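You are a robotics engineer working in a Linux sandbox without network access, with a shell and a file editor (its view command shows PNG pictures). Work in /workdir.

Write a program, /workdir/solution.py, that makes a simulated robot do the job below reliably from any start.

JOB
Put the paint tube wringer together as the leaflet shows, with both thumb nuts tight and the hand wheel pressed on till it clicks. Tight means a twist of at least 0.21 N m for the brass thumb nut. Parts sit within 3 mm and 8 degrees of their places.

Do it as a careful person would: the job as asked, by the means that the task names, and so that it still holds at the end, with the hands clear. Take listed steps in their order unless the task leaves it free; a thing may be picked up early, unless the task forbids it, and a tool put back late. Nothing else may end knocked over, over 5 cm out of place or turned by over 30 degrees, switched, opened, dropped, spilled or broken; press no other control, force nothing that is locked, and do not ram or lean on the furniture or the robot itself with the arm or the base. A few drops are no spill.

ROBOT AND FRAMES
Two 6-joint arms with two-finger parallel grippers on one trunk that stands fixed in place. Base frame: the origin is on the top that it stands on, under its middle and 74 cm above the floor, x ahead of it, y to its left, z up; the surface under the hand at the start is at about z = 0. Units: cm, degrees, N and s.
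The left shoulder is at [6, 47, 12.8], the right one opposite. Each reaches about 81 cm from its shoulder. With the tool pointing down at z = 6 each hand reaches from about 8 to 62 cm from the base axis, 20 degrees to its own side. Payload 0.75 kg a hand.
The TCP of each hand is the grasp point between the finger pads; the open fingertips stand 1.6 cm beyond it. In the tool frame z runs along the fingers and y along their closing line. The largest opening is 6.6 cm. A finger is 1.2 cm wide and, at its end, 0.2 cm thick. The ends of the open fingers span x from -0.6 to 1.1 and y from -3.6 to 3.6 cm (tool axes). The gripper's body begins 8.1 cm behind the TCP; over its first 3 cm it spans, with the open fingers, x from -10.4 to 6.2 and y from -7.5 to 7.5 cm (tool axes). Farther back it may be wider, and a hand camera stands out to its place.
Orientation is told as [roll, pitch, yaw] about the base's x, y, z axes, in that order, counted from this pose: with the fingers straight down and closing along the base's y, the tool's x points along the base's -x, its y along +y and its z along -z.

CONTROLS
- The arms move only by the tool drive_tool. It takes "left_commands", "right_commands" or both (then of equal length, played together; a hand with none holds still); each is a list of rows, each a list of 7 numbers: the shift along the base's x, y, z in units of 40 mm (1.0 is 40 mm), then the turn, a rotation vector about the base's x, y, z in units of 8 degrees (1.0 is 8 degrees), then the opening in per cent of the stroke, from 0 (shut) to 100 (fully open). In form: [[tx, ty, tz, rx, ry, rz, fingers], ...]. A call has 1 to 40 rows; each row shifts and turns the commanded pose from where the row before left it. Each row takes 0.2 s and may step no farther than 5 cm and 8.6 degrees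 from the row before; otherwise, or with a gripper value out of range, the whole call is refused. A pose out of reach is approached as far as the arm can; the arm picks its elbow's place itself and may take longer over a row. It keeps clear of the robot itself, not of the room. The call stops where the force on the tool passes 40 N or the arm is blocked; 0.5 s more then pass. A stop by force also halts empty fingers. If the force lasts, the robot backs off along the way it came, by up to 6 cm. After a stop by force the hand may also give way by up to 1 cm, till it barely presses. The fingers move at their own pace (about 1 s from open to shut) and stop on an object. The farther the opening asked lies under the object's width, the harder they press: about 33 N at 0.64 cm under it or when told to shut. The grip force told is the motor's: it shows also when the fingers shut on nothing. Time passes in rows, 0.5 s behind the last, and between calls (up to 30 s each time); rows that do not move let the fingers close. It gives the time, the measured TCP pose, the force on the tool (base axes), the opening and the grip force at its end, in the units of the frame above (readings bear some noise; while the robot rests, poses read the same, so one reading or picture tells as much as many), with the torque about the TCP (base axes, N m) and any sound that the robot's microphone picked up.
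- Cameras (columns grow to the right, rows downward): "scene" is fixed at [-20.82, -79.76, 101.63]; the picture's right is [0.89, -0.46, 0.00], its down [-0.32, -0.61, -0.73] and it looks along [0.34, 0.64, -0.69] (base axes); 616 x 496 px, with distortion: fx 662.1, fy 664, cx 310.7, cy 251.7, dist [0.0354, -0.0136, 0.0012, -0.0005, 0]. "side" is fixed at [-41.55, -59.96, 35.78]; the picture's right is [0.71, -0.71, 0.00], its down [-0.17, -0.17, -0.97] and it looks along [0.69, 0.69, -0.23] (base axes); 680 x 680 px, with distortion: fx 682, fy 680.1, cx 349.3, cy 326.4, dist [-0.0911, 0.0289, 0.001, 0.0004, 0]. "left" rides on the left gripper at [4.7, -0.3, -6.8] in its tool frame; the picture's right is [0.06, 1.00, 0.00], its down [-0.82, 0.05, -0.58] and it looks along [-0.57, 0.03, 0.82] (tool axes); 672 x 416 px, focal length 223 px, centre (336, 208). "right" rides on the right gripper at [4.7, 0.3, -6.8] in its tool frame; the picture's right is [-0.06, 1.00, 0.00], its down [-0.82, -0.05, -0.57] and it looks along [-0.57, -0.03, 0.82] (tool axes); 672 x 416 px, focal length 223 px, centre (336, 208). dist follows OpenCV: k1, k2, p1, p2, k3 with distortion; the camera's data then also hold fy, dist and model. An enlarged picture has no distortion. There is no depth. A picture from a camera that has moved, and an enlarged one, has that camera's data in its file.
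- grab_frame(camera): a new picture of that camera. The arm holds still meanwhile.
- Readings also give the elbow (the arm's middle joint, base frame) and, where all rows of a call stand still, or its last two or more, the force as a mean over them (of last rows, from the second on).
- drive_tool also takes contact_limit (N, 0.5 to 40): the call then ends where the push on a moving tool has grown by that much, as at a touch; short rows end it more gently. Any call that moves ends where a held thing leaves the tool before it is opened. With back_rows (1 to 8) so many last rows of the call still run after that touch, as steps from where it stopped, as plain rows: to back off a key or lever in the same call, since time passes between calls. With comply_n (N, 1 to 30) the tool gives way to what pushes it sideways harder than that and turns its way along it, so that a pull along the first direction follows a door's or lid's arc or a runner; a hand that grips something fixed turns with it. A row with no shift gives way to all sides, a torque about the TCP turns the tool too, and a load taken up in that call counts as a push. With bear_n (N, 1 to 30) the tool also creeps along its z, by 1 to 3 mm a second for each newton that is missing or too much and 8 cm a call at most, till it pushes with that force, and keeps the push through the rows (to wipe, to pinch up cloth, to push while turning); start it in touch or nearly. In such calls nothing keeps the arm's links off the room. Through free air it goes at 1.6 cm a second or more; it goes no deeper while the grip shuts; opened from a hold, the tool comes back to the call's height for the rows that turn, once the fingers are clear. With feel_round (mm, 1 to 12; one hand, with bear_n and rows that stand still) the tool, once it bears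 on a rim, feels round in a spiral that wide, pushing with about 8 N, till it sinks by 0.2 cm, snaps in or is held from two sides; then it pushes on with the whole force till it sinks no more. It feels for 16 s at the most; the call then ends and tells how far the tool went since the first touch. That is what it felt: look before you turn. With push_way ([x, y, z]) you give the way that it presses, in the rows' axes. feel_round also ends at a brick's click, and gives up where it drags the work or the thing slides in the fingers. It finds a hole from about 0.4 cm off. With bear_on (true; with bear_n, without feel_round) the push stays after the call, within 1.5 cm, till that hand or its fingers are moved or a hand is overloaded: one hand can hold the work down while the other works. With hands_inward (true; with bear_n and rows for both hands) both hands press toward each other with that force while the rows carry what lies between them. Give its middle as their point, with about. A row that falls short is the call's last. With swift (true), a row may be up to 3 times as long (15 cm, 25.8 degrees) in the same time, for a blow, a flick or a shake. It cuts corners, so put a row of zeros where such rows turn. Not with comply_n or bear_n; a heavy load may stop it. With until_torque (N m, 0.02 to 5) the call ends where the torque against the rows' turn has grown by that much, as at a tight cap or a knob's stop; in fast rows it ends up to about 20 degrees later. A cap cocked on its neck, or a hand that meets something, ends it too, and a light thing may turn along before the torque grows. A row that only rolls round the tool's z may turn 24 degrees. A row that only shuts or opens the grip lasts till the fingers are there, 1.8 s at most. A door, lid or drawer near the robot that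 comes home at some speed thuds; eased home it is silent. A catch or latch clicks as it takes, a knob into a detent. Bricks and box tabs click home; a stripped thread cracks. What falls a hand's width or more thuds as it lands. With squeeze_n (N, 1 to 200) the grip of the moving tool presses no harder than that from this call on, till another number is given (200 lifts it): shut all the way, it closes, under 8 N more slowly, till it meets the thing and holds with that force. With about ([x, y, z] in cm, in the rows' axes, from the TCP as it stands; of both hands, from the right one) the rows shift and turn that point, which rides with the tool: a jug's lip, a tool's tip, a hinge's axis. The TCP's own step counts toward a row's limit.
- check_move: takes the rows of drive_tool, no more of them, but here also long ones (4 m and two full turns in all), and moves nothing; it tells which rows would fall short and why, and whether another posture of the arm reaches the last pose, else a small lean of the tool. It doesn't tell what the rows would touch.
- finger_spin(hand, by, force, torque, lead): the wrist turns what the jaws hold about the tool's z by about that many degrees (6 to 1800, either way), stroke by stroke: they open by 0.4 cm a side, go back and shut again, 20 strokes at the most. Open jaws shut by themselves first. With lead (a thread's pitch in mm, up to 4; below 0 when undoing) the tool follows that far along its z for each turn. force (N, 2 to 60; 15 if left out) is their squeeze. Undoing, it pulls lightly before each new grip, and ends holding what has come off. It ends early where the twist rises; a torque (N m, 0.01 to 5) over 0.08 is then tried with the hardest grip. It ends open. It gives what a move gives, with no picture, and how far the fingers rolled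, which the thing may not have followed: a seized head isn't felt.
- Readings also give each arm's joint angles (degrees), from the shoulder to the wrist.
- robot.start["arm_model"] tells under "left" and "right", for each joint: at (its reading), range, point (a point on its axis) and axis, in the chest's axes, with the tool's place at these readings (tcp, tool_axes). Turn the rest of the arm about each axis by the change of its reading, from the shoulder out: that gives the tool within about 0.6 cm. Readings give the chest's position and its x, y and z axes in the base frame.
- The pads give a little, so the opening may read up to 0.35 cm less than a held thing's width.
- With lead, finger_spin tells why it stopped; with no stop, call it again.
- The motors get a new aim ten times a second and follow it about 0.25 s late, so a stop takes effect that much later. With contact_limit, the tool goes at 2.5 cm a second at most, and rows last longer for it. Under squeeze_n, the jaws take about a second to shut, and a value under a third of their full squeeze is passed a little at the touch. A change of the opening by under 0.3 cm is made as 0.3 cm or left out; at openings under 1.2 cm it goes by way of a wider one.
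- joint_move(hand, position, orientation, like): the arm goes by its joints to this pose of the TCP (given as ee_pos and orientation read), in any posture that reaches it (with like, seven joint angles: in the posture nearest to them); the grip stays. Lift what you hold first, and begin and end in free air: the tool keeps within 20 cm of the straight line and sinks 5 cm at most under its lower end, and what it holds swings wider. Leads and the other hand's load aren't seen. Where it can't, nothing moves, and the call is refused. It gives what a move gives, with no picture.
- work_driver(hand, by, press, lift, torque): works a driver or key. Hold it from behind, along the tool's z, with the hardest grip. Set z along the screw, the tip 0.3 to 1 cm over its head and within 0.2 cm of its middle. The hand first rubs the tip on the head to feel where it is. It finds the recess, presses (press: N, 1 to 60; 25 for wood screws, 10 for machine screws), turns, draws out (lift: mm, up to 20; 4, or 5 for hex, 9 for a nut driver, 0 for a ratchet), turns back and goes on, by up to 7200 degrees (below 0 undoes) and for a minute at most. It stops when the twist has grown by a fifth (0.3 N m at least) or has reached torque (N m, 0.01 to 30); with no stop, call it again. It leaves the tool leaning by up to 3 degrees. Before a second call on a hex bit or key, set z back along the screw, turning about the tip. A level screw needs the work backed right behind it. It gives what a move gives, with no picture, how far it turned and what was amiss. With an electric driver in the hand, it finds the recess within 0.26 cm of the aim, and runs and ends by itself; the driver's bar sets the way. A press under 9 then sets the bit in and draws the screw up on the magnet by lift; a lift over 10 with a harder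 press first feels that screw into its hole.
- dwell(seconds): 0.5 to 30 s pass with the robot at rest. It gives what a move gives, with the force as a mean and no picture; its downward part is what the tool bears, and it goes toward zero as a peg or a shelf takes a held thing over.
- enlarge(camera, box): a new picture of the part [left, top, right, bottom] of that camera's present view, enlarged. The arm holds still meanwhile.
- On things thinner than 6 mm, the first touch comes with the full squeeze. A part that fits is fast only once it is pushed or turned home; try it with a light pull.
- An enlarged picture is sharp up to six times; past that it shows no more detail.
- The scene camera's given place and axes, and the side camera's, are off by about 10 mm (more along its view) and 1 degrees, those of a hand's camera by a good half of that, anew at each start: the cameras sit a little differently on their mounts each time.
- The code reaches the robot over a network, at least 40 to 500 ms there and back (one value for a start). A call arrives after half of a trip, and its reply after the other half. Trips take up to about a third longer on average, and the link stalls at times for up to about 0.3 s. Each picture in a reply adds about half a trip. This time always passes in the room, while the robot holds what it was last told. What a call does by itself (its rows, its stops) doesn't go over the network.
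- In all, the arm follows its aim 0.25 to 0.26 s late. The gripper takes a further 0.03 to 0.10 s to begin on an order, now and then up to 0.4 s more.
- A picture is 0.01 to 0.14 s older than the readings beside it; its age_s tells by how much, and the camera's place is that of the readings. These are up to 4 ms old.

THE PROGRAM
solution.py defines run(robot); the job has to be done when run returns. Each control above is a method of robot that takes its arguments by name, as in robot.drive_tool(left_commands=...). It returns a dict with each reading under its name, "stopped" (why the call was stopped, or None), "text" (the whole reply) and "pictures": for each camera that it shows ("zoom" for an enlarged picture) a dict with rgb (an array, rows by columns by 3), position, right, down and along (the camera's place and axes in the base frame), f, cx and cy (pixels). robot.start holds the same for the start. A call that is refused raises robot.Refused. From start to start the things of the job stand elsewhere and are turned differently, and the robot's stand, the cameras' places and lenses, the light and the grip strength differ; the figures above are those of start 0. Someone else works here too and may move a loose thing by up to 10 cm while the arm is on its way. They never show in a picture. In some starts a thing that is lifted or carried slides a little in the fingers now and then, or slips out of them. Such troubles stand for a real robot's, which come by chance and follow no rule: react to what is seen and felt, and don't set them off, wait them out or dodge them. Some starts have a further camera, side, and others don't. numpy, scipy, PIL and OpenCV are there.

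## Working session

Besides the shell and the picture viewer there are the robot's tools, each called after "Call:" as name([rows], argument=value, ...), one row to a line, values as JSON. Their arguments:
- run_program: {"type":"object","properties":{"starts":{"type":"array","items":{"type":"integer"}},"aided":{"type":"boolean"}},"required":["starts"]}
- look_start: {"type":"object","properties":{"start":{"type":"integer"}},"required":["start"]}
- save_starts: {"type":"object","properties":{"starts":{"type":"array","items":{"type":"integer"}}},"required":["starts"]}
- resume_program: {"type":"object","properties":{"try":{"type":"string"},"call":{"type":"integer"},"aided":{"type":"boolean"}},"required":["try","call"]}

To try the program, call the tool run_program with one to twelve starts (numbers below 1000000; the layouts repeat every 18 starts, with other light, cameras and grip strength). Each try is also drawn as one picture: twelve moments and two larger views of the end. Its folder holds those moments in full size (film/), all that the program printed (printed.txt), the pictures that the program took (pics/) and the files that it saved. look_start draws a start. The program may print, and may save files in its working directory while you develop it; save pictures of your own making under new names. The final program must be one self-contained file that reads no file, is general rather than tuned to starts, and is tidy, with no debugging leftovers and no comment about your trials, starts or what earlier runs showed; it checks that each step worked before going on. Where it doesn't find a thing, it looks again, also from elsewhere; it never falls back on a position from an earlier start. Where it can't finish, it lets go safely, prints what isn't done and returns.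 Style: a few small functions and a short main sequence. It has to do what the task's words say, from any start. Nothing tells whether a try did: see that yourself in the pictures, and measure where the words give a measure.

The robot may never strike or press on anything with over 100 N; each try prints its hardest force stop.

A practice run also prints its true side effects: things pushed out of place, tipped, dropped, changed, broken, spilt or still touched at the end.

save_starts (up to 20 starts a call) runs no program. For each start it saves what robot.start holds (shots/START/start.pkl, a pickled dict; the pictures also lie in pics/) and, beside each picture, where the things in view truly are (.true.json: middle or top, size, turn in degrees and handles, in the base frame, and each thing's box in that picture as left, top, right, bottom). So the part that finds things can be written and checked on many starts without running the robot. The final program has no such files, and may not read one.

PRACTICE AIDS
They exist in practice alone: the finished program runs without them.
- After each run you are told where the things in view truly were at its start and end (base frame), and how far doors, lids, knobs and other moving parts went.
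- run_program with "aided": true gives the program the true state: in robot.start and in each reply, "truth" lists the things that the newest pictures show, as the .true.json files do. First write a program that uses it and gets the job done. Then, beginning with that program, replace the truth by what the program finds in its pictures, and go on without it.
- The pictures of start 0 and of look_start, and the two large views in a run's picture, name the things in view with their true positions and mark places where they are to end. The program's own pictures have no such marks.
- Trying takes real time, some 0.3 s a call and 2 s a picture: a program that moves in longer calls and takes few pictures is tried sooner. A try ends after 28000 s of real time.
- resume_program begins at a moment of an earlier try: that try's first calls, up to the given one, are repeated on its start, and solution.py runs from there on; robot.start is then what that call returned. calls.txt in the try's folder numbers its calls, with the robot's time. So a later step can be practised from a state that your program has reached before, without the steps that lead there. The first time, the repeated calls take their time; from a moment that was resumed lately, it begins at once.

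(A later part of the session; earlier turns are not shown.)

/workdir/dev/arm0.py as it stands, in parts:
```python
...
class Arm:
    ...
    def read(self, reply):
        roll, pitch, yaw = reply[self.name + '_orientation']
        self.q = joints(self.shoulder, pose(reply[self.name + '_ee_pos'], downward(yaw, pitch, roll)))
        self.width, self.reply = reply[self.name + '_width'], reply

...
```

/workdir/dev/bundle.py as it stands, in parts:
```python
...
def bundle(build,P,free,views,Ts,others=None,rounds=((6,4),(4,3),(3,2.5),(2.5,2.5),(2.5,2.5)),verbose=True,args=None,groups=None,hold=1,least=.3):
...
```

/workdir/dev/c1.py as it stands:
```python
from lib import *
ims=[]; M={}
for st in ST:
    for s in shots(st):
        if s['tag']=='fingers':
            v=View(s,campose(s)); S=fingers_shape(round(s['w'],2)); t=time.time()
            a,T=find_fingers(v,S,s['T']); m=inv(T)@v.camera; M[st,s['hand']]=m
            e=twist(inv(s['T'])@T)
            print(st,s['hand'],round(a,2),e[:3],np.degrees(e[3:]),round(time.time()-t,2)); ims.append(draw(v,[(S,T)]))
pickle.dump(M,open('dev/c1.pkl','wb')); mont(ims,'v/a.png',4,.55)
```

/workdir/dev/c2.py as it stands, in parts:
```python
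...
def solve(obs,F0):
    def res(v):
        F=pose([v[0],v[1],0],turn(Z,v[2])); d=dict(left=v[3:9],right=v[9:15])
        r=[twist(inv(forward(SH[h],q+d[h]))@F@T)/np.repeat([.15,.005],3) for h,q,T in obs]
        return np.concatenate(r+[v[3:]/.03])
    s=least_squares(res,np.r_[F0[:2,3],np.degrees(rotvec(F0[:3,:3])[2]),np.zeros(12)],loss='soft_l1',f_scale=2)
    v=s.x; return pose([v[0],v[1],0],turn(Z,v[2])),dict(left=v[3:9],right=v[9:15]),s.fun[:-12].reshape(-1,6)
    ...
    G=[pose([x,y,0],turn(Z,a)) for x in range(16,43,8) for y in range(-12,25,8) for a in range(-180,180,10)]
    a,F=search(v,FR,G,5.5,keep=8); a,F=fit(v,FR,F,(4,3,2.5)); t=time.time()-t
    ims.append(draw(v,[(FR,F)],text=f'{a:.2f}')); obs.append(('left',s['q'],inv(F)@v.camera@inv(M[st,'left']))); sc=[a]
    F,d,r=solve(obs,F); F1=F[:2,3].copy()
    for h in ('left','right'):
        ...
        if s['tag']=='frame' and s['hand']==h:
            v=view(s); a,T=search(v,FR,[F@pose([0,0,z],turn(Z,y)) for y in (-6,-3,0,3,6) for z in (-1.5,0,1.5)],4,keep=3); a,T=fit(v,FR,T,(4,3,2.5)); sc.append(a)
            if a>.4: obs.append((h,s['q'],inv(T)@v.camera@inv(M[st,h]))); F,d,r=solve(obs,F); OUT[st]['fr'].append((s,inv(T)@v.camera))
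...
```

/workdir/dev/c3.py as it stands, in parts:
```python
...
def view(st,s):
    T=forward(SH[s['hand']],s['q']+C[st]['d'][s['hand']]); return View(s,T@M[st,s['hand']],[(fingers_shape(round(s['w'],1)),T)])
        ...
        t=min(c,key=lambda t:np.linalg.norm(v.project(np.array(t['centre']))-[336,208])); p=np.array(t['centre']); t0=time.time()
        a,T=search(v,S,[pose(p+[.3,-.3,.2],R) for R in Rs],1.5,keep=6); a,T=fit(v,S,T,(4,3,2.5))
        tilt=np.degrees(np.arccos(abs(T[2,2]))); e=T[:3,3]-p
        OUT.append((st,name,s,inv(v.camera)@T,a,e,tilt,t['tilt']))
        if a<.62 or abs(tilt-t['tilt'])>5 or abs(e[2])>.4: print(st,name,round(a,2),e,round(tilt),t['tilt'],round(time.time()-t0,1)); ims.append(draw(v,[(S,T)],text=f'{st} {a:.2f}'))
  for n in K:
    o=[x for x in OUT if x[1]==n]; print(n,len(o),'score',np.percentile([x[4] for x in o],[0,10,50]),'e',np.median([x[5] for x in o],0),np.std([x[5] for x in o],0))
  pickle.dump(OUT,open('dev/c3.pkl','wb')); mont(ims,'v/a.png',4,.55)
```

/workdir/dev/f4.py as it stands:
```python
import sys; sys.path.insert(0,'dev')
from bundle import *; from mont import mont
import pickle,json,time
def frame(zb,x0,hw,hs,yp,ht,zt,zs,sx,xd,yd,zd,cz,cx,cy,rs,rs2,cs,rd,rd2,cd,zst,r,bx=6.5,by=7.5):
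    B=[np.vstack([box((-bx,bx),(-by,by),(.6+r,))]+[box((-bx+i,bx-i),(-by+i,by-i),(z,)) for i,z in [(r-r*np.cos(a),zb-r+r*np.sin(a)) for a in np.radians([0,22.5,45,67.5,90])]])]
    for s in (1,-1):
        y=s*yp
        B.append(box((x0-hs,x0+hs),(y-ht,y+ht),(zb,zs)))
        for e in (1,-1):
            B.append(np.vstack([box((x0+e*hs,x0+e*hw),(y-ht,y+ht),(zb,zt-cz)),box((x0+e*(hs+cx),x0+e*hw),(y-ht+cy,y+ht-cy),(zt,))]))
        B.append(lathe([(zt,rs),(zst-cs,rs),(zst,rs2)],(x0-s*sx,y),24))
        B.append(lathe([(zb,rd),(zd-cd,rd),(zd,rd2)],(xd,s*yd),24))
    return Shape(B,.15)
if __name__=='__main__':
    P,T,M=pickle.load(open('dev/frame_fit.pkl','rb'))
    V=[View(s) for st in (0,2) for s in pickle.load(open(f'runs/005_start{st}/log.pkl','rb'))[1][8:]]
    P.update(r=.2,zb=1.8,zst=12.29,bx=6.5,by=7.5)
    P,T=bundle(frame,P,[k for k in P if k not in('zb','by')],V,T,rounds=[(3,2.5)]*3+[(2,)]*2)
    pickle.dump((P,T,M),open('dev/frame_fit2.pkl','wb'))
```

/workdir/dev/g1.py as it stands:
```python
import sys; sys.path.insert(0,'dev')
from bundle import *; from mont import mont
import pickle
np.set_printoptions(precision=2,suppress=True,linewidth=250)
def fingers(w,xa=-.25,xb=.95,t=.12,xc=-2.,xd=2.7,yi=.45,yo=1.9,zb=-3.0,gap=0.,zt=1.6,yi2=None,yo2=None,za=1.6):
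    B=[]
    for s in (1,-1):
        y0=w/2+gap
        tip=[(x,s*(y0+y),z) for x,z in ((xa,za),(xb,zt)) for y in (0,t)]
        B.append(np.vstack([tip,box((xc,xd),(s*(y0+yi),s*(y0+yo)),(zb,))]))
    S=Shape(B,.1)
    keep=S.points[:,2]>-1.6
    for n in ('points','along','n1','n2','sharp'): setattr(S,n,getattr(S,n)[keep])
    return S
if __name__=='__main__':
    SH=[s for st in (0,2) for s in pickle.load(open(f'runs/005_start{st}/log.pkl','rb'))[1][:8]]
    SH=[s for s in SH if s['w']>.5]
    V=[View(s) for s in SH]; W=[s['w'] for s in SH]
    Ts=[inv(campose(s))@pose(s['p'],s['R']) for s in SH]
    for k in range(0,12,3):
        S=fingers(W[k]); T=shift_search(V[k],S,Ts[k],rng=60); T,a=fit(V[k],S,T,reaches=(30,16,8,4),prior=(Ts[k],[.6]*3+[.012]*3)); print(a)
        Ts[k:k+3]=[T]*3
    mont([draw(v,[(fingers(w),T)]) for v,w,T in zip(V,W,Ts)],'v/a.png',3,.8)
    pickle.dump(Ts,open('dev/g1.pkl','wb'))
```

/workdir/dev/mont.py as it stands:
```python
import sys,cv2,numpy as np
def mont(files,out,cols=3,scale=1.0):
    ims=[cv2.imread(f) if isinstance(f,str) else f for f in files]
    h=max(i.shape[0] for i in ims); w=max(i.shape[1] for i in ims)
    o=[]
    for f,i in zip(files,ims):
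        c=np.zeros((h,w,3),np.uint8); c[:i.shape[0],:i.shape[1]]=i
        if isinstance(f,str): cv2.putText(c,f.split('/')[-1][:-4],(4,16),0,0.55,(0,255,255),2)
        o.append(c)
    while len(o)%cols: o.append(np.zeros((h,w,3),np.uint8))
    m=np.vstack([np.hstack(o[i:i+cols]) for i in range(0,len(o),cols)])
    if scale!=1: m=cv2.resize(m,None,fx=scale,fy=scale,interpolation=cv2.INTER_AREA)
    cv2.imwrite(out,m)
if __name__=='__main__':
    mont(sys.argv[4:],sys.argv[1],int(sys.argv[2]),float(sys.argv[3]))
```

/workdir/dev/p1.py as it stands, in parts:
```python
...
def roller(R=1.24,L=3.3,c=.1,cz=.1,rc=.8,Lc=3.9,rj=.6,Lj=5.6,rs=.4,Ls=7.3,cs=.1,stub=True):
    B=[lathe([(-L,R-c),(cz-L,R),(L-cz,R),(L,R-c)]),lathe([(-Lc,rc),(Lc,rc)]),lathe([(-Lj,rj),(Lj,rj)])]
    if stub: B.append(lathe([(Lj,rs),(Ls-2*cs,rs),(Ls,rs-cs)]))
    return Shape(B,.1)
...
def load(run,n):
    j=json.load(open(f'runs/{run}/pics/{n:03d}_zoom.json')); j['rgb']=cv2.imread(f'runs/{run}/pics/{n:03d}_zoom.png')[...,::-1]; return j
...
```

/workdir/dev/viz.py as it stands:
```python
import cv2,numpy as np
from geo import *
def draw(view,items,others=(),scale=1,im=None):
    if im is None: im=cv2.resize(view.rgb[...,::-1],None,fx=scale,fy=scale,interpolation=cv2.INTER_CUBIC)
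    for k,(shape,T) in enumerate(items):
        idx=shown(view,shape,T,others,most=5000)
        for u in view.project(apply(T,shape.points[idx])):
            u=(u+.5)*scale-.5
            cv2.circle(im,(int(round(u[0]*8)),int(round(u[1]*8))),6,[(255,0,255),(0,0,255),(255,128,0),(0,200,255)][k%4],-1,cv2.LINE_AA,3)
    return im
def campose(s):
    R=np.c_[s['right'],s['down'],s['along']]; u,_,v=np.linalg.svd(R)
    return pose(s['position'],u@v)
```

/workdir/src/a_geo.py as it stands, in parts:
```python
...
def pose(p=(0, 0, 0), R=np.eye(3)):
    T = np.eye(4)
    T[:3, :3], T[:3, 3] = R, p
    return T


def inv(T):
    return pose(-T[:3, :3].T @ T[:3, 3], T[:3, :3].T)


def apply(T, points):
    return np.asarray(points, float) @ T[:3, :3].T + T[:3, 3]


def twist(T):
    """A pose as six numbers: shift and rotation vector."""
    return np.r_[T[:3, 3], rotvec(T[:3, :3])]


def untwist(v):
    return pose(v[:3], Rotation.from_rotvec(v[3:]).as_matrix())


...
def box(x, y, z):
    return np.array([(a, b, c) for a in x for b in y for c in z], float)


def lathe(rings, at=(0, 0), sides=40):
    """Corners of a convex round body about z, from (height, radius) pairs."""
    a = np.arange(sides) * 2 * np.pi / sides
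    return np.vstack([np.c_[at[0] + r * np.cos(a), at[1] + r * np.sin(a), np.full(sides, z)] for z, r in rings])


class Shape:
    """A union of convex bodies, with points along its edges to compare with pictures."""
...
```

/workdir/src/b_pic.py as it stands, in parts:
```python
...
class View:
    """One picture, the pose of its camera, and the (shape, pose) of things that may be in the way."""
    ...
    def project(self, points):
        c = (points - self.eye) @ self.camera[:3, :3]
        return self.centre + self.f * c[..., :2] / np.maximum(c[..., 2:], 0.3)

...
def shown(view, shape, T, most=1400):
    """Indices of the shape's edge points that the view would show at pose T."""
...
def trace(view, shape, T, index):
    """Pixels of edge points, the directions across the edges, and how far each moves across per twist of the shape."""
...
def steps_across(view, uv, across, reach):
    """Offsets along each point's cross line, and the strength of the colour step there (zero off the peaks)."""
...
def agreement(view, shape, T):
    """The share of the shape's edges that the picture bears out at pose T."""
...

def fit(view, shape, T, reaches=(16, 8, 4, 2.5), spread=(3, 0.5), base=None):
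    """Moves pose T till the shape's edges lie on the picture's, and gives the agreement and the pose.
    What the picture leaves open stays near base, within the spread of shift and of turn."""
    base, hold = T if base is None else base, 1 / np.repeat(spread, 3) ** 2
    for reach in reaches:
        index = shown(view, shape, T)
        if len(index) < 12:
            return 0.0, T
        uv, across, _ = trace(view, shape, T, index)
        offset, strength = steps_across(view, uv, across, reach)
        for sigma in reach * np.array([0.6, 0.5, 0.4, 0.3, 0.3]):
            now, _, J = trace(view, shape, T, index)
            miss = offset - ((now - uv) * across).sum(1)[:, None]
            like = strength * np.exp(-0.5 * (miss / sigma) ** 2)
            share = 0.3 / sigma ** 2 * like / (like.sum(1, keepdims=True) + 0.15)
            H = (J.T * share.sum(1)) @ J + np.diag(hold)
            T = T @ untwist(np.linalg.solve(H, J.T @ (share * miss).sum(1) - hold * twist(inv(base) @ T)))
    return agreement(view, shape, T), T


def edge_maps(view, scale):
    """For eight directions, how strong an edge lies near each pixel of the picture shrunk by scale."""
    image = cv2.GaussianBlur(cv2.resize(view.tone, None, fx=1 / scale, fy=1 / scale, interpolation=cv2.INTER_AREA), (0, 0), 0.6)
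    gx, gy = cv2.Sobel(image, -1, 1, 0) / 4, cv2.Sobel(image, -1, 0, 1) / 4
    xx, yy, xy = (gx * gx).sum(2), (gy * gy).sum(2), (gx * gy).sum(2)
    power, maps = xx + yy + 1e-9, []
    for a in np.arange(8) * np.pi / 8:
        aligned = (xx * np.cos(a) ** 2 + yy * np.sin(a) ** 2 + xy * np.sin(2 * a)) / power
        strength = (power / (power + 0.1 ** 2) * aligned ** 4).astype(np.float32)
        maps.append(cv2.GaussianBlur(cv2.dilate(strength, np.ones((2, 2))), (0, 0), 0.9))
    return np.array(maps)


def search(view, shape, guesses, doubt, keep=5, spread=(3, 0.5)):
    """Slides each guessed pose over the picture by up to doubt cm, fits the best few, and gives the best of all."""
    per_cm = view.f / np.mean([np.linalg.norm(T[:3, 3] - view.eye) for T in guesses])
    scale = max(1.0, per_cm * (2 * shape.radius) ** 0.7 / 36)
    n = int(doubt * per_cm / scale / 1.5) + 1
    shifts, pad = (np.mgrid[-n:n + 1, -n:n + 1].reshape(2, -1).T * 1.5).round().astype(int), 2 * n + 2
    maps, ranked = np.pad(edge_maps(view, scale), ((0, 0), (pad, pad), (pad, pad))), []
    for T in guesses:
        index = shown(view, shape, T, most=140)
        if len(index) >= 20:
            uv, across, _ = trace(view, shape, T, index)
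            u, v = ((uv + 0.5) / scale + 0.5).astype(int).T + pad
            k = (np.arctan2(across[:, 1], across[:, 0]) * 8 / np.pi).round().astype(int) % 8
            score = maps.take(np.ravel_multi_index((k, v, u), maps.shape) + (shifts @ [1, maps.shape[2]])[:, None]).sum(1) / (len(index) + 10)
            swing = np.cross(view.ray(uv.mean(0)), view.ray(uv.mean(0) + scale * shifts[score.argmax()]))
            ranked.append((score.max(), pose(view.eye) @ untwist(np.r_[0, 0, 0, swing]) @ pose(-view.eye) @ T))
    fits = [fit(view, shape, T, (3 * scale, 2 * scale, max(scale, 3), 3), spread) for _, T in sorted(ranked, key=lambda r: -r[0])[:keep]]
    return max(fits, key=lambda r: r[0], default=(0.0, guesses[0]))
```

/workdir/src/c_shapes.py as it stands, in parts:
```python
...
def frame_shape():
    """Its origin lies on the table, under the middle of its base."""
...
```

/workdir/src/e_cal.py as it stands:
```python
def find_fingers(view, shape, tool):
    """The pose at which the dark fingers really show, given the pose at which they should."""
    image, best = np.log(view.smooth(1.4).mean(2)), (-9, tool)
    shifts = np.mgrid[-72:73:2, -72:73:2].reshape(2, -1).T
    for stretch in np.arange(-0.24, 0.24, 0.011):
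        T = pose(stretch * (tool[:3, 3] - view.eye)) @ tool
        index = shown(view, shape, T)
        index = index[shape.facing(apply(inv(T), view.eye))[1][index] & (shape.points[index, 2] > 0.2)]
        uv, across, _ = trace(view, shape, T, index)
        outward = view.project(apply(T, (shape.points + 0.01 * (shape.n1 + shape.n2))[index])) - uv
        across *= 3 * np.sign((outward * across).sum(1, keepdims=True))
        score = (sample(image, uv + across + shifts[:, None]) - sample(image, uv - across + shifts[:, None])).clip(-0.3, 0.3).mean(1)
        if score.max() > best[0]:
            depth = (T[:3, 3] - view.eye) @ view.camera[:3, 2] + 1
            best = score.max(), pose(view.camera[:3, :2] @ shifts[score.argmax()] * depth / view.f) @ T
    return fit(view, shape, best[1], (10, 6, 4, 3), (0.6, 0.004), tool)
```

View /workdir/v/a.png

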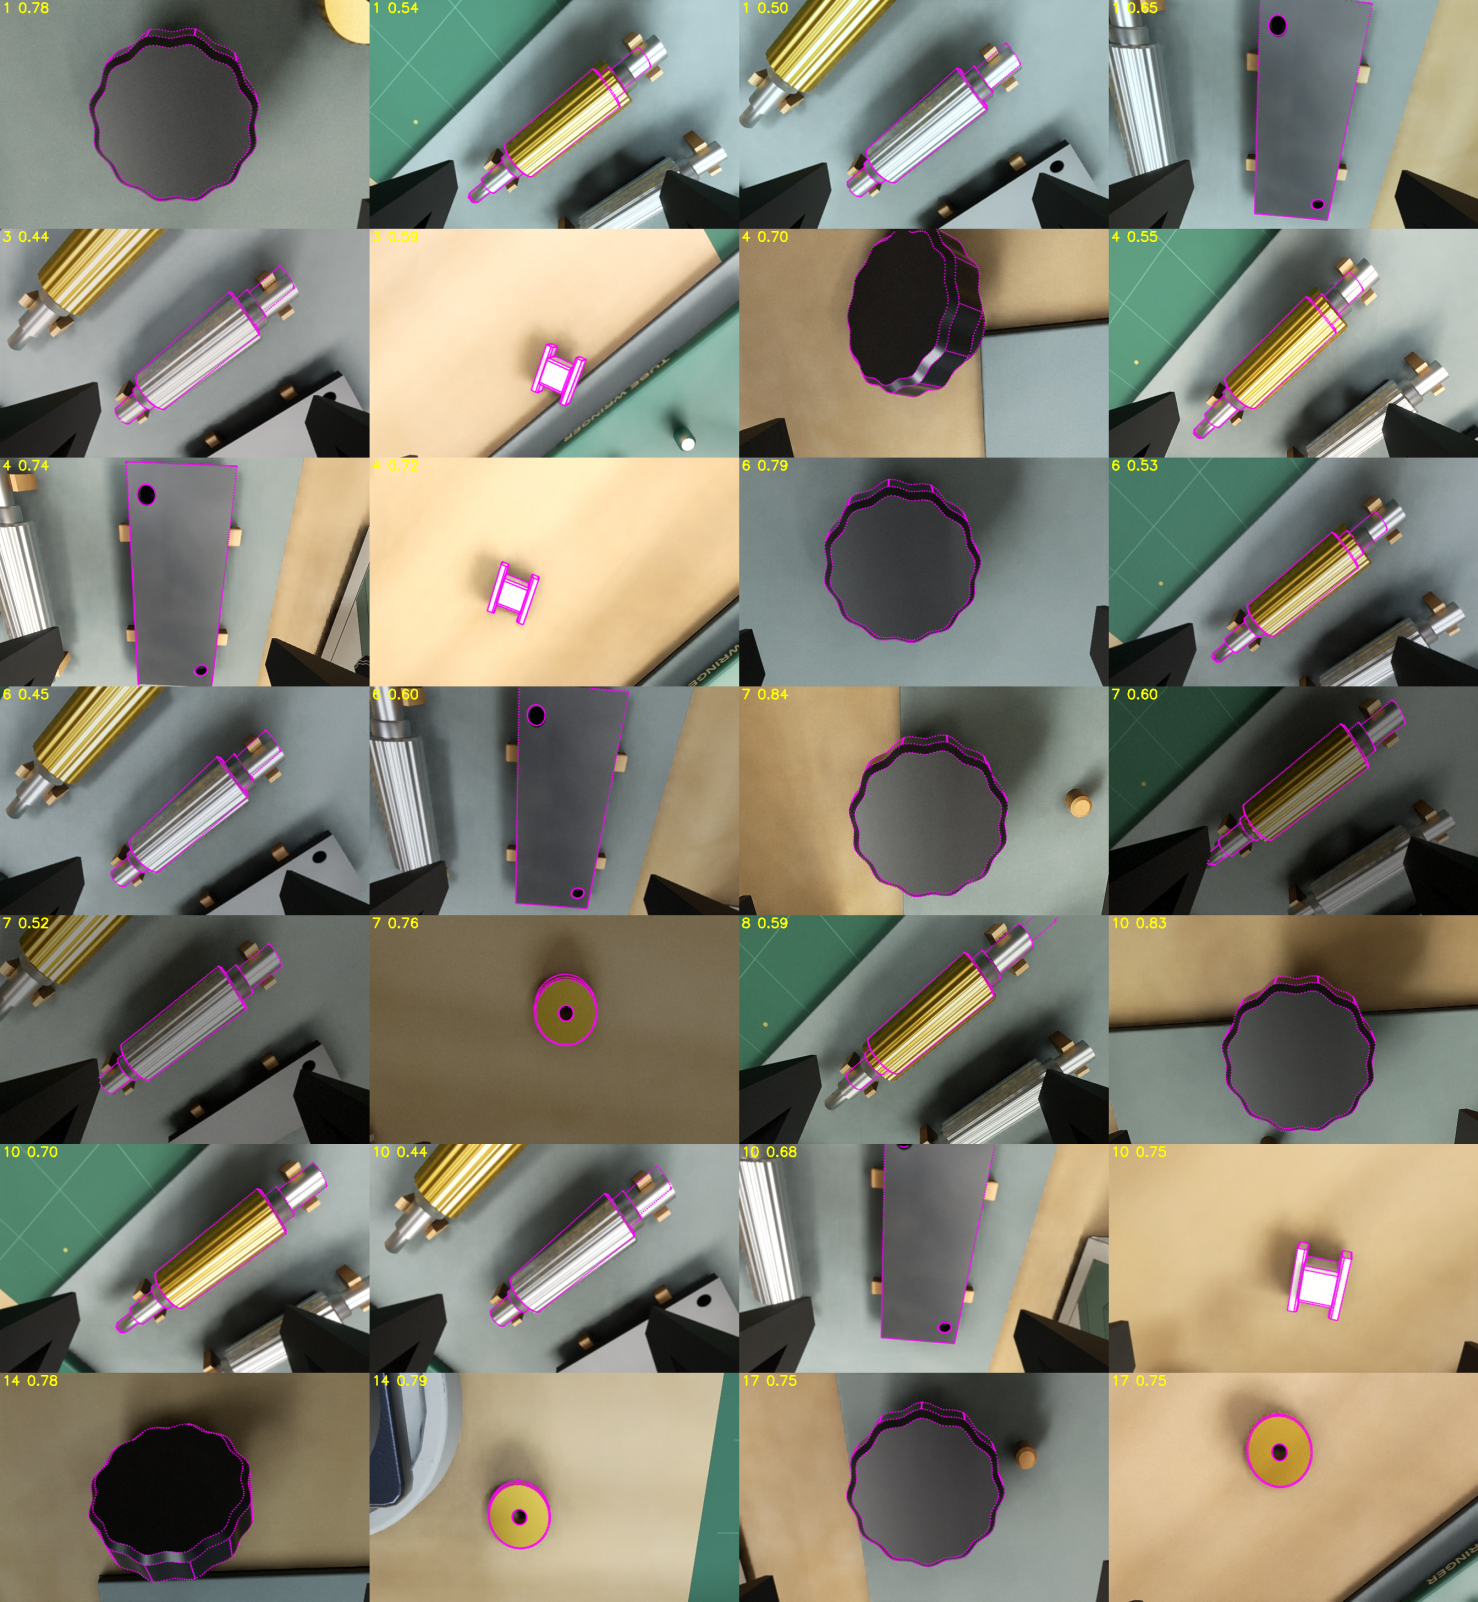

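```bash
cd /workdir; python3 - <<'E'
p='/workdir/src/b_pic.py'; s=open(p).read()
a=s.index('def fit('); b=s.index('def edge_maps')
s=s[:a]+'''def leeway(shift, degrees, axes=np.eye(3)):
    """How far a pose may be off along and about the given axes, as a covariance in the base frame."""
    both = np.kron(np.eye(2), axes)
    return both @ np.diag(np.r_[np.ones(3) * shift, np.ones(3) * np.radians(degrees)] ** 2) @ both.T


def fit(view, shape, T, doubt, reaches=(16, 8, 4, 2.5), base=None):
    """Moves pose T till the shape's edges lie on the picture's, and gives the agreement and the pose.
    What the picture leaves open stays near base, within the doubt."""
    base = T if base is None else base
    both = np.kron(np.eye(2), base[:3, :3])
    hold = both.T @ np.linalg.inv(doubt) @ both
    for reach in reaches:
        index = shown(view, shape, T)
        if len(index) < 12:
            return 0.0, T
        uv, across, _ = trace(view, shape, T, index)
        offset, strength = steps_across(view, uv, across, reach)
        for sigma in reach * np.array([0.6, 0.5, 0.4, 0.3, 0.3]):
            now, _, J = trace(view, shape, T, index)
            miss = offset - ((now - uv) * across).sum(1)[:, None]
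            like = strength * np.exp(-0.5 * (miss / sigma) ** 2)
            share = 60 / len(index) / sigma ** 2 * like / (like.sum(1, keepdims=True) + 0.15)
            T = T @ untwist(np.linalg.solve((J.T * share.sum(1)) @ J + hold, J.T @ (share * miss).sum(1) - hold @ twist(inv(base) @ T)))
    return agreement(view, shape, T), T


'''+s[b:]
a=s.index('def search(')
s=s[:a]+'''def search(view, shape, guesses, doubt, keep=6):
    """Slides each guessed pose over the picture as far as the doubt allows, fits the best few, and gives the best of all."""
    per_cm = view.f / np.mean([np.linalg.norm(T[:3, 3] - view.eye) for T in guesses])
    scale = max(1.0, per_cm * (2 * shape.radius) ** 0.7 / 36)
    n = int(np.linalg.eigvalsh(doubt[:3, :3])[-1] ** 0.5 * per_cm / scale / 1.5) + 1
    shifts, pad = (np.mgrid[-n:n + 1, -n:n + 1].reshape(2, -1).T * 1.5).round().astype(int), 2 * n + 2
    maps, ranked = np.pad(edge_maps(view, scale), ((0, 0), (pad, pad), (pad, pad))), []
    for T in guesses:
        index = shown(view, shape, T, most=140)
        if len(index) >= 20:
            uv, across, _ = trace(view, shape, T, index)
            u, v = ((uv + 0.5) / scale + 0.5).astype(int).T + pad
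            k = (np.arctan2(across[:, 1], across[:, 0]) * 8 / np.pi).round().astype(int) % 8
            score = maps.take(np.ravel_multi_index((k, v, u), maps.shape) + (shifts @ [1, maps.shape[2]])[:, None]).sum(1) / (len(index) + 10)
            middle = apply(T, shape.points[index].mean(0))
            J = (view.project(middle + 0.01 * np.eye(3)) - view.project(middle)).T / 0.01
            slide = doubt[:3, :3] @ J.T @ np.linalg.solve(J @ doubt[:3, :3] @ J.T, scale * shifts[score.argmax()])
            ranked.append((score.max(), pose(slide) @ T))
    ranked.sort(key=lambda r: -r[0])
    return max((fit(view, shape, T, doubt, np.maximum(scale * np.array([4, 2.5, 1.5, 1, 0]), 2.5)) for _, T in ranked[:keep]),
               key=lambda r: r[0], default=(0.0, guesses[0]))


'''
open(p,'w').write(s)
p='/workdir/src/e_cal.py'; s=open(p).read()
s=s.replace("fit(view, shape, best[1], (10, 6, 4, 3), (0.6, 0.004), tool)","fit(view, shape, best[1], leeway(1, 0.4), (10, 6, 4, 3), tool)")
open(p,'w').write(s)
p='/workdir/dev/c2.py'; s=open(p).read()
s=s.replace("search(v,FR,G,5.5,keep=8); a,F=fit(v,FR,F,(4,3,2.5))","search(v,FR,G,leeway((5.5,5.5,1.5),(3,3,8)),keep=8)").replace("for z in (-1.5,0,1.5)],4,keep=3); a,T=fit(v,FR,T,(4,3,2.5))","for z in (-1.5,0,1.5)],leeway((4,4,1.5),4),keep=4)").replace("F1=F[:2,3].copy()","F1=F[:2,3].copy(); obs=[]")
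open(p,'w').write(s)
p='/workdir/dev/c3.py'; s=open(p).read()
s=s.replace("for R in Rs],1.5,keep=6); a,T=fit(v,S,T,(4,3,2.5))","for R in Rs],leeway((1.5,1.5,.3),(2,2,10) if 'roller' in name or 'plate' in name else 12))")
s=s.replace("if a<.62 or abs(tilt-t['tilt'])>5 or abs(e[2])>.4","if a<.6 or abs(tilt-t['tilt'])>5 or abs(e[2])>.6")
s=s.replace("np.std([x[5] for x in o],0))","np.std([x[5] for x in o],0),[np.round(np.mean([x[5][2] for x in o if x[2]['hand']==h] or 0),2) for h in ('left','right')])")
open(p,'w').write(s)
E
python3 dev/c1.py | awk '{printf "%s ",$3}'; echo; python3 dev/c2.py | cut -c1-220; python3 dev/c3.py
```

```text
0.86 0.86 0.9 0.88 0.9 0.85 0.9 0.85 0.91 0.86 0.81 0.91 0.91 0.91 0.91 0.8 0.88 0.88 0.84 0.89 
1 1.7 [0.76 0.76 0.78 0.77 0.74 0.77 0.75 0.77] [27.66  8.34] [28.92  9.35] 0.95 [ 1.5 -0.2 -0.3 -1.6  2.6 -1.1] [ 1.   0.1 -0.7 -1.  -1.   1. ] res mm [0.5 0.3 0.4] deg [0.14 0.21 0.1 ]
3 1.6 [0.78 0.75 0.76 0.79 0.73 0.83 0.8  0.83] [22.23  3.23] [23.81  3.99] -0.03 [ 1.  -0.1 -0.2 -2.1  2.  -1.2] [ 0.6  0.1  0.  -1.6  0.9  0.4] res mm [0.5 0.3 0.3] deg [0.13 0.16 0.1 ]
4 1.6 [0.8  0.78 0.81 0.8  0.77 0.82 0.79 0.82] [28.94  8.92] [28.73  9.69] 1.71 [ 0.8 -0.4  0.3  0.5  2.5  0.7] [-0.1 -0.  -0.5  3.  -1.4 -0. ] res mm [0.6 0.4 0.3] deg [0.14 0.18 0.09]
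6 2.5 [0.75 0.75 0.78 0.78 0.73 0.83 0.83 0.81] [28.38  3.13] [28.59  4.11] -0.05 [ 0.8 -0.8  0.4 -2.1  1.6  1. ] [-0.9 -0.9  0.7  3.1  1.  -0.7] res mm [0.6 0.4 0.2] deg [0.19 0.26 0.05]
7 1.7 [0.77 0.77 0.79 0.77 0.76 0.85 0.82 0.83] [27.1   9.09] [28.95  9.1 ] -2.05 [-1.   0.1 -0.2  2.4  0.4 -4. ] [ 0.9  0.1 -0.2 -1.1  0.2 -1.1] res mm [0.7 0.5 0.3] deg [0.15 0.26 0.08]
8 1.7 [0.82 0.81 0.79 0.8  0.81 0.77 0.74 0.76] [22.99  3.84] [23.56  4.24] -0.54 [-0.  -0.1  0.2  0.3  1.7 -0.8] [ 1.5 -0.   0.2 -1.1 -0.4 -1.8] res mm [0.5 0.3 0.3] deg [0.1  0.17 0.1 ]
9 1.8 [0.81 0.8  0.78 0.8  0.77 0.85 0.83 0.83] [30.31  9.22] [28.9   8.94] 1.05 [-0.7  0.2 -0.3  0.4  0.2  1.2] [ 0.6  0.2 -0.4 -2.2  0.3 -0.1] res mm [0.3 0.4 0.3] deg [0.1  0.14 0.09]
10 2.2 [0.72 0.73 0.73 0.73 0.7  0.85 0.82 0.83] [28.52  7.96] [29.43  8.77] 0.46 [ 1.1 -0.3 -0.3 -3.5 -0.6 -0. ] [ 0.  -0.  -0.1 -1.9 -0.   0. ] res mm [0.7 0.4 0.5] deg [0.16 0.32 0.1 ]
14 2.3 [0.79 0.79 0.82 0.81 0.75 0.83 0.8  0.82] [29.03  7.74] [28.55  8.87] 1.11 [ 1.3 -0.7  0.5 -4.1  1.7  2.2] [ 0.3 -0.7  0.7 -0.7  0.3 -1.4] res mm [0.3 0.5 0.2] deg [0.14 0.13 0.06]
17 1.6 [0.78 0.79 0.79 0.78 0.78 0.79 0.75 0.78] [28.88  9.73] [29.55  9.41] -0.42 [-1.1  0.5 -0.7  4.4 -0.2 -2.9] [-0.1  0.3 -1.   0.6 -0.9  0.7] res mm [0.4 0.3 0.3] deg [0.13 0.14 0.06]
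3 white spacer block 0.59 [-0.24 -0.07  0.52] 17 16 0.3
9 white spacer block 0.64 [ 0.12 -0.08 -0.08] 13 0 0.3
17 brass thumb nut 0.76 [0.53 0.27 0.27] 8 0 0.2
white spacer block 20 score [0.59 0.66 0.74] e [-0.18 -0.07  0.29] [0.34 0.29 0.11] [np.float64(0.41), np.float64(0.25)]
brass thumb nut 20 score [0.68 0.74 0.76] e [-0.07 -0.01  0.26] [0.37 0.26 0.08] [np.float64(0.34), np.float64(0.25)]
hand wheel 10 score [0.69 0.7  0.79] e [-0.12  0.    0.45] [0.39 0.37 0.09] [np.float64(0.0), np.float64(0.42)]
tube bed 10 score [0.63 0.76 0.81] e [-0.14  0.18  0.11] [0.36 0.29 0.15] [np.float64(0.24), np.float64(0.12)]
bridge plate 10 score [0.6  0.63 0.67] e [-0.44  0.12  0.17] [0.42 0.28 0.1 ] [np.float64(0.21), np.float64(0.0)]
brass roller 10 score [0.71 0.74 0.78] e [-0.44  0.97  0.11] [0.41 0.25 0.05] [np.float64(0.12), np.float64(0.0)]
steel roller 10 score [0.61 0.63 0.69] e [-0.47  0.16  0.16] [0.42 0.27 0.06] [np.float64(0.17), np.float64(0.0)]
red pressure block 20 score [0.71 0.75 0.81] e [-0.09 -0.13  0.2 ] [0.35 0.3  0.09] [np.float64(0.0), np.float64(0.2)]
```

View /workdir/v/a.png

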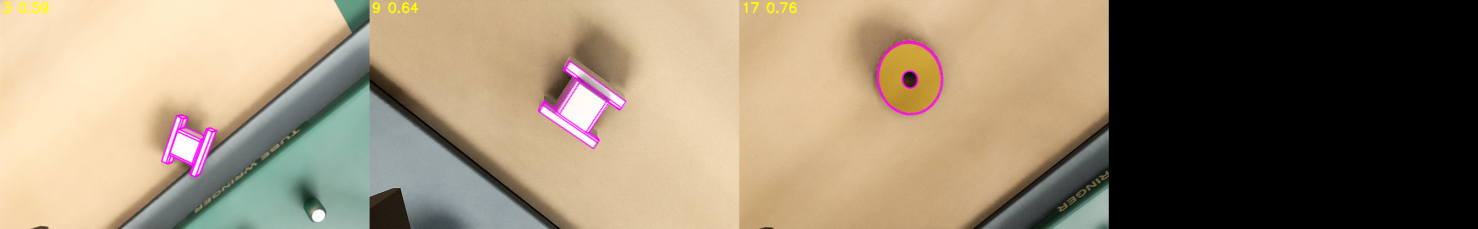

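```bash
cd /workdir; cat > dev/c4.py <<'E'
from p1 import *
from f4 import frame
import inspect,bundle as B
O=pickle.load(open('dev/c3.pkl','rb')); P2=pickle.load(open('dev/p2.pkl','rb')); C=pickle.load(open('dev/c2.pkl','rb'))
from g1 import fingers
M=pickle.load(open('dev/c1.pkl','rb'))
FG=fingers(6.59,xa=-.1,xb=.96,t=.16,xc=-2.6,xd=2.6,yi=.4,yo=3.3,zb=-5.5)
def run(key,names,build,fixed,**init):
    o=[x for x in O if x[1] in names and abs(x[6]-x[7])<4]; P=dict(P2[key][0],**init); print(key,len(o))
    return bundle(build,P,[k for k in P if k not in fixed],[View(x[2]) for x in o],[x[3] for x in o],[[(FG,inv(M[x[0],x[2]['hand']]),0)] for x in o],rounds=((5,4),(4,3),(3,),(3,),(2.5,),(2.5,)),least=.2,hold=300)
run('block',['red pressure block'],block,['L'],L=1.055)
run('block',['white spacer block'],block,['L'],L=1.065)
run('nut',['brass thumb nut'],nut,['h','rr'],rr=1.39)
run('wheel',['hand wheel'],wheel,['h','z0','R','rh','ch'],R=2.335)
run('plate',['bridge plate'],plate,['b','h'])
run('brass',['brass roller'],roller,['L'])
run('steel',['steel roller'],lambda **p:roller(**p,stub=False),['L','rs','Ls','cs'])
run('bed',['tube bed'],bed,['b','zt'])
P=pickle.load(open('dev/frame_fit2.pkl','rb'))[0]
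D=[(st,s,inv(T)) for st in C for s,T in C[st]['fr']][::2]
bundle(frame,P,[k for k in P if k not in('zb','by')],[View(s) for _,s,_ in D],[T for *_,T in D],[[(FG,inv(M[st,s['hand']]),0)] for st,s,_ in D],rounds=[(3,2.5)]*2+[(2,)]*2)
E
time python3 dev/c4.py | grep -v scores
```

```text
block 20
{'a': (0.608, 0.001), 'b': (0.576, 0.002), 'h': (0.708, 0.004), 'cx': (0.101, 0.002), 'cy': (-0.005, 0.003), 'cz': (0.102, 0.006), 'yi': (0.569, 0.001), 'yo': (0.879, 0.001), 'hf': (0.434, 0.002), 'fy': (0.078, 0.002), 'fz': (0.081, 0.004)}
block 19
{'a': (0.619, 0.001), 'b': (0.573, 0.002), 'h': (0.723, 0.004), 'cx': (0.08, 0.002), 'cy': (-0.01, 0.002), 'cz': (0.165, 0.005), 'yi': (0.565, 0.001), 'yo': (0.884, 0.001), 'hf': (0.437, 0.003), 'fy': (0.084, 0.002), 'fz': (0.089, 0.006)}
nut 19
{'rh': (0.986, 0.115), 'zh': (-0.294, 0.115), 'zr': (0.315, 0.023), 'rt': (1.335, 0.002), 'ro': (0.325, 0.001), 'zr0': (-0.165, 0.014)}
wheel 10
{'zd': (0.066, 0.008), 'amp': (0.074, 0.001), 'c': (0.19, 0.001), 'cz': (0.213, 0.004)}
plate 10
{'a': (2.299, 0.003), 'hx': (1.499, 0.004), 'hy': (4.491, 0.005), 'r': (0.374, 0.002)}
brass 10
{'R': (1.226, 0.003), 'c': (0.15, 0.015), 'cz': (0.082, 0.004), 'rc': (0.777, 0.004), 'Lc': (3.9, 0.005), 'rj': (0.598, 0.002), 'Lj': (5.582, 0.007), 'rs': (0.388, 0.004), 'Ls': (7.229, 0.015), 'cs': (0.011, 0.008)}
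steel 10
{'R': (1.239, 0.004), 'c': (0.2, 0.014), 'cz': (0.092, 0.004), 'rc': (0.781, 0.004), 'Lc': (3.887, 0.005), 'rj': (0.591, 0.002), 'Lj': (5.578, 0.006)}
bed 9
{'a': (1.7, 0.002), 'h': (2.549, 0.019)}
{'x0': (1.991, 0.002), 'hw': (2.234, 0.002), 'hs': (0.655, 0.002), 'yp': (4.584, 0.002), 'ht': (0.501, 0.001), 'zt': (10.47, 0.003), 'zs': (5.072, 0.01), 'sx': (1.531, 0.002), 'xd': (-3.502, 0.003), 'yd': (1.626, 0.002), 'zd': (3.248, 0.003), 'cz': (0.253, 0.009), 'cx': (0.188, 0.004), 'cy': (0.086, 0.003), 'rs': (0.293, 0.001), 'rs2': (0.206, 0.002), 'cs': (0.128, 0.004), 'rd': (0.39, 0.002), 'rd2': (0.283, 0.003), 'cd': (0.323, 0.003), 'zst': (12.285, 0.003), 'r': (-0.004, 0.002), 'bx': (6.454, 0.002)}
real	1m5.695s
user	2m7.667s
sys	0m0.630s
```

```bash
cd /workdir; cat > dev/t.py <<'E'
from lib import *
C=pickle.load(open('dev/c2.pkl','rb')); FR=frame_shape(); ims=[]
for st,k,box_ in ((3,0,(200,80,480,340)),(3,1,(170,20,450,280)),(8,4,(200,30,480,290)),(3,5,(230,10,510,270))):
    s,T=C[st]['fr'][k]; v=View(s,T)
    a=cv2.resize(v.rgb[...,::-1],None,fx=2.6,fy=2.6,interpolation=cv2.INTER_CUBIC)
    l,t,r,b=(np.array(box_)*2.6).astype(int); ims.append(a[t:b,l:r])
mont(ims,'v/a.png',2,1)
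E
python3 dev/t.py
```

```text
(no output)
```

View /workdir/v/a.png

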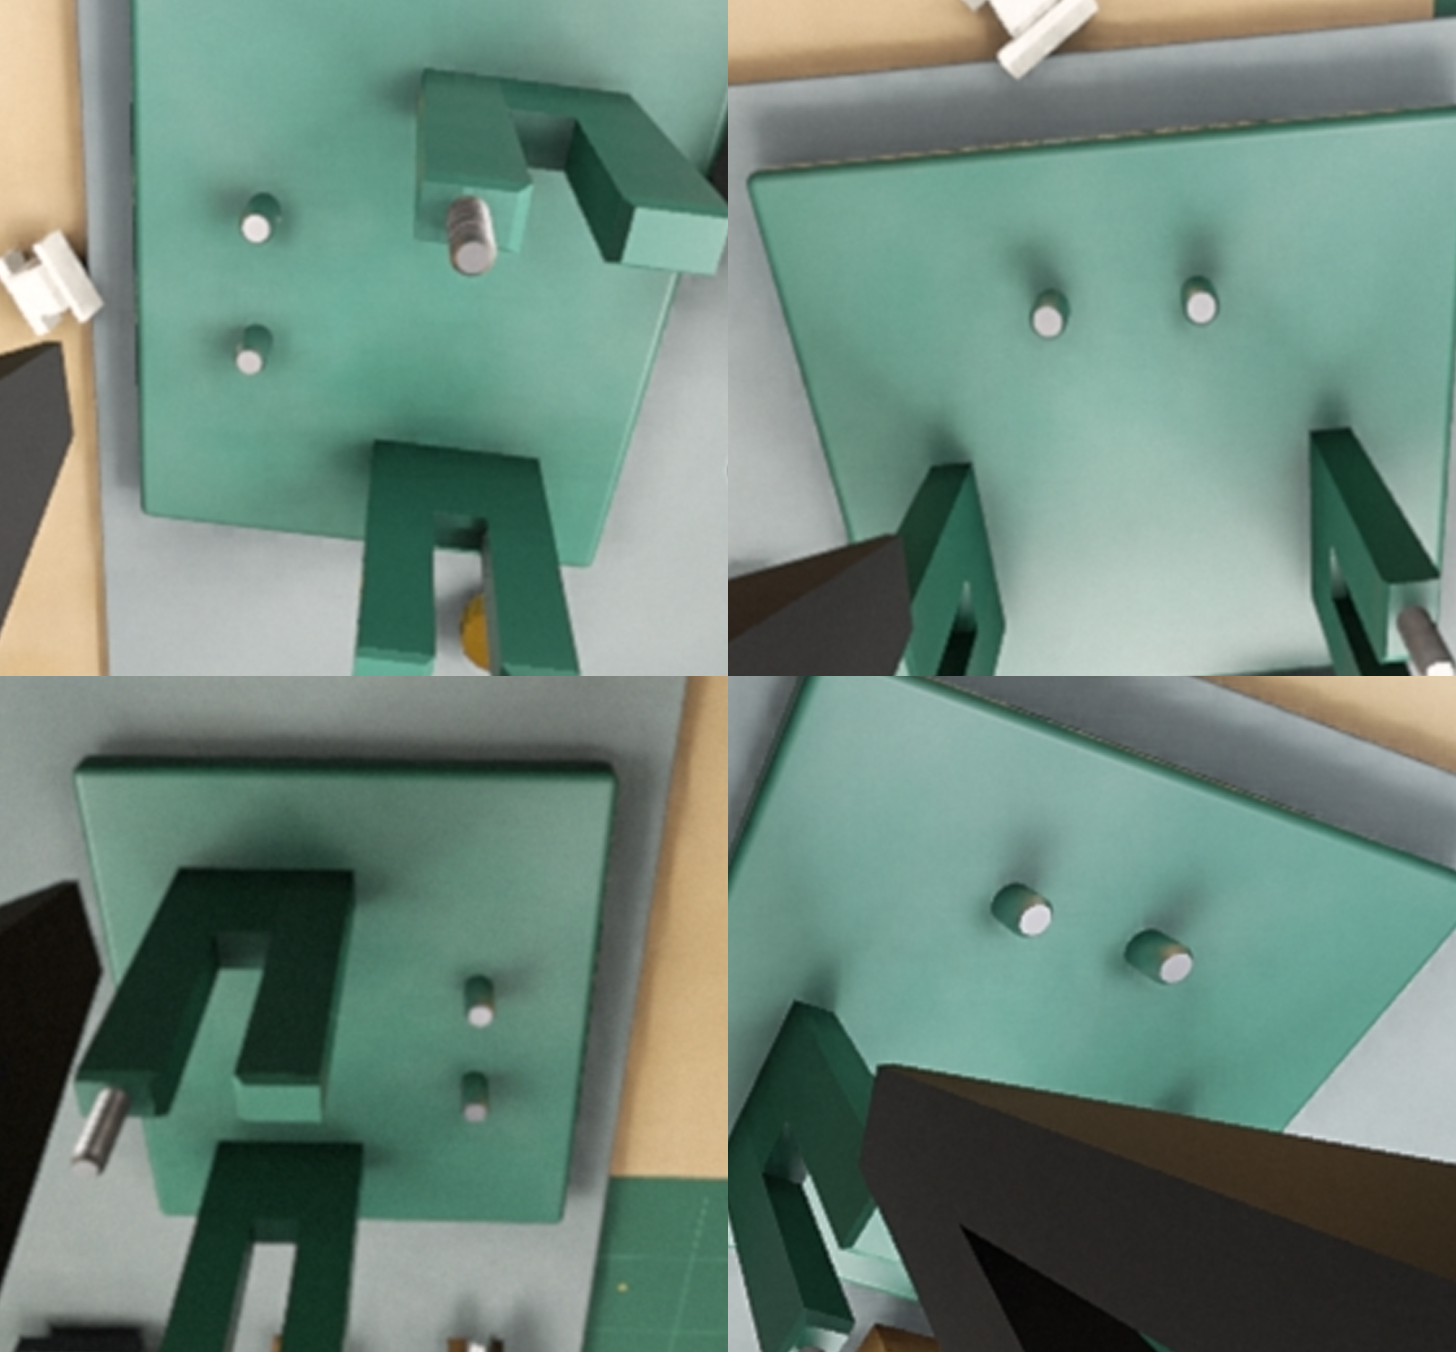

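```bash
cd /workdir; cat > dev/c5.py <<'E'
from bundle import *
import pickle
from g1 import fingers
np.set_printoptions(precision=2,suppress=True,linewidth=250)
C=pickle.load(open('dev/c2.pkl','rb')); M=pickle.load(open('dev/c1.pkl','rb'))
FG=fingers(6.59,xa=-.1,xb=.96,t=.16,xc=-2.6,xd=2.6,yi=.4,yo=3.3,zb=-5.5)
def frame(zb,x0,hw,hs,yp,ht,zt,zs,sx,xd,yd,zd,cz,cx,cy,rs,rs2,cs,rd,rd2,cd,zst,r,bx,by,cxo):
    B=[np.vstack([box((-bx,bx),(-by,by),(.6,))]+[box((-bx+i,bx-i),(-by+i,by-i),(z,)) for i,z in [(r-r*np.cos(a),zb-r+r*np.sin(a)) for a in np.radians([0,22.5,45,67.5,90])]])]
    for s in (1,-1):
        y=s*yp
        B.append(box((x0-hs,x0+hs),(y-ht,y+ht),(zb,zs)))
        for e in (1,-1):
            B.append(np.vstack([box((x0+e*hs,x0+e*hw),(y-ht,y+ht),(zb,zt-cz)),box((x0+e*(hs+cx),x0+e*(hw-cxo)),(y-ht+cy,y+ht-cy),(zt,))]))
        B.append(lathe([(zt,rs),(zst-cs,rs),(zst,rs2)],(x0-s*sx,y),24))
        B.append(lathe([(zb,rd),(zd-cd,rd),(zd,rd2)],(xd,s*yd),24))
    S=Shape(B,.15); p=S.points; rim=(abs(p[:,0])>6)|(abs(p[:,1])>7)
    keep=~rim|((p[:,2]>zb-r-.01)&(abs(S.along[:,2])<.05))
    for n in ('points','along','n1','n2','sharp'): setattr(S,n,getattr(S,n)[keep])
    return S
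P={'x0': 1.991, 'hw': 2.234, 'hs': 0.655, 'yp': 4.584, 'ht': 0.501, 'sx': 1.531, 'xd': -3.502, 'yd': 1.626, 'cz': 0.253, 'cx': 0.188, 'cy': 0.086, 'rs': 0.293, 'rs2': 0.206, 'cs': 0.128, 'rd': 0.39, 'rd2': 0.283, 'cd': 0.323}
k=4.5/4.584; P={n:v*k for n,v in P.items()}
for n,z in dict(zb=1.8,zt=10.47,zs=5.072,zd=3.248,zst=12.285).items(): P[n]=12.3+(z-12.285)*k
P.update(r=.3,bx=6.45,by=7.45,cxo=0.)
D=[(st,s,inv(T)) for st in C for s,T in C[st]['fr']][1::2]
Ts=[pose(T[:3,3]*k,T[:3,:3])@pose([0,0,-(12.3-12.285*k)]) for *_,T in D]
P,Ts=bundle(frame,P,[k for k in P if k not in('zst','yp','cxo')],[View(s) for _,s,_ in D],Ts,[[(FG,inv(M[st,s['hand']]),0)] for st,s,_ in D],rounds=[(3,2.5)]*3+[(2,)]*4)
E
time python3 dev/c5.py
```

```text
{'x0': (1.947, 0.002), 'hw': (2.191, 0.002), 'hs': (0.645, 0.002), 'ht': (0.493, 0.001), 'sx': (1.498, 0.002), 'xd': (-3.449, 0.003), 'yd': (1.599, 0.002), 'cz': (0.24, 0.009), 'cx': (0.181, 0.004), 'cy': (0.087, 0.003), 'rs': (0.29, 0.001), 'rs2': (0.203, 0.002), 'cs': (0.12, 0.002), 'rd': (0.387, 0.002), 'rd2': (0.278, 0.002), 'cd': (0.313, 0.003), 'zb': (2.026, 0.003), 'zt': (10.518, 0.003), 'zs': (5.192, 0.01), 'zd': (3.393, 0.003), 'r': (0.382, 0.02), 'bx': (6.423, 0.006), 'by': (7.517, 0.006)}
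scores [0.86 0.75 0.78 0.77 0.81 0.84 0.86 0.88 0.79 0.79 0.78 0.8  0.85 0.85 0.87 0.78 0.82 0.84 0.82 0.79 0.77 0.89 0.81 0.82 0.75 0.74 0.86 0.86 0.88 0.79 0.8  0.8  0.82 0.8  0.79]
real	0m28.914s
user	0m56.727s
sys	0m0.232s
```

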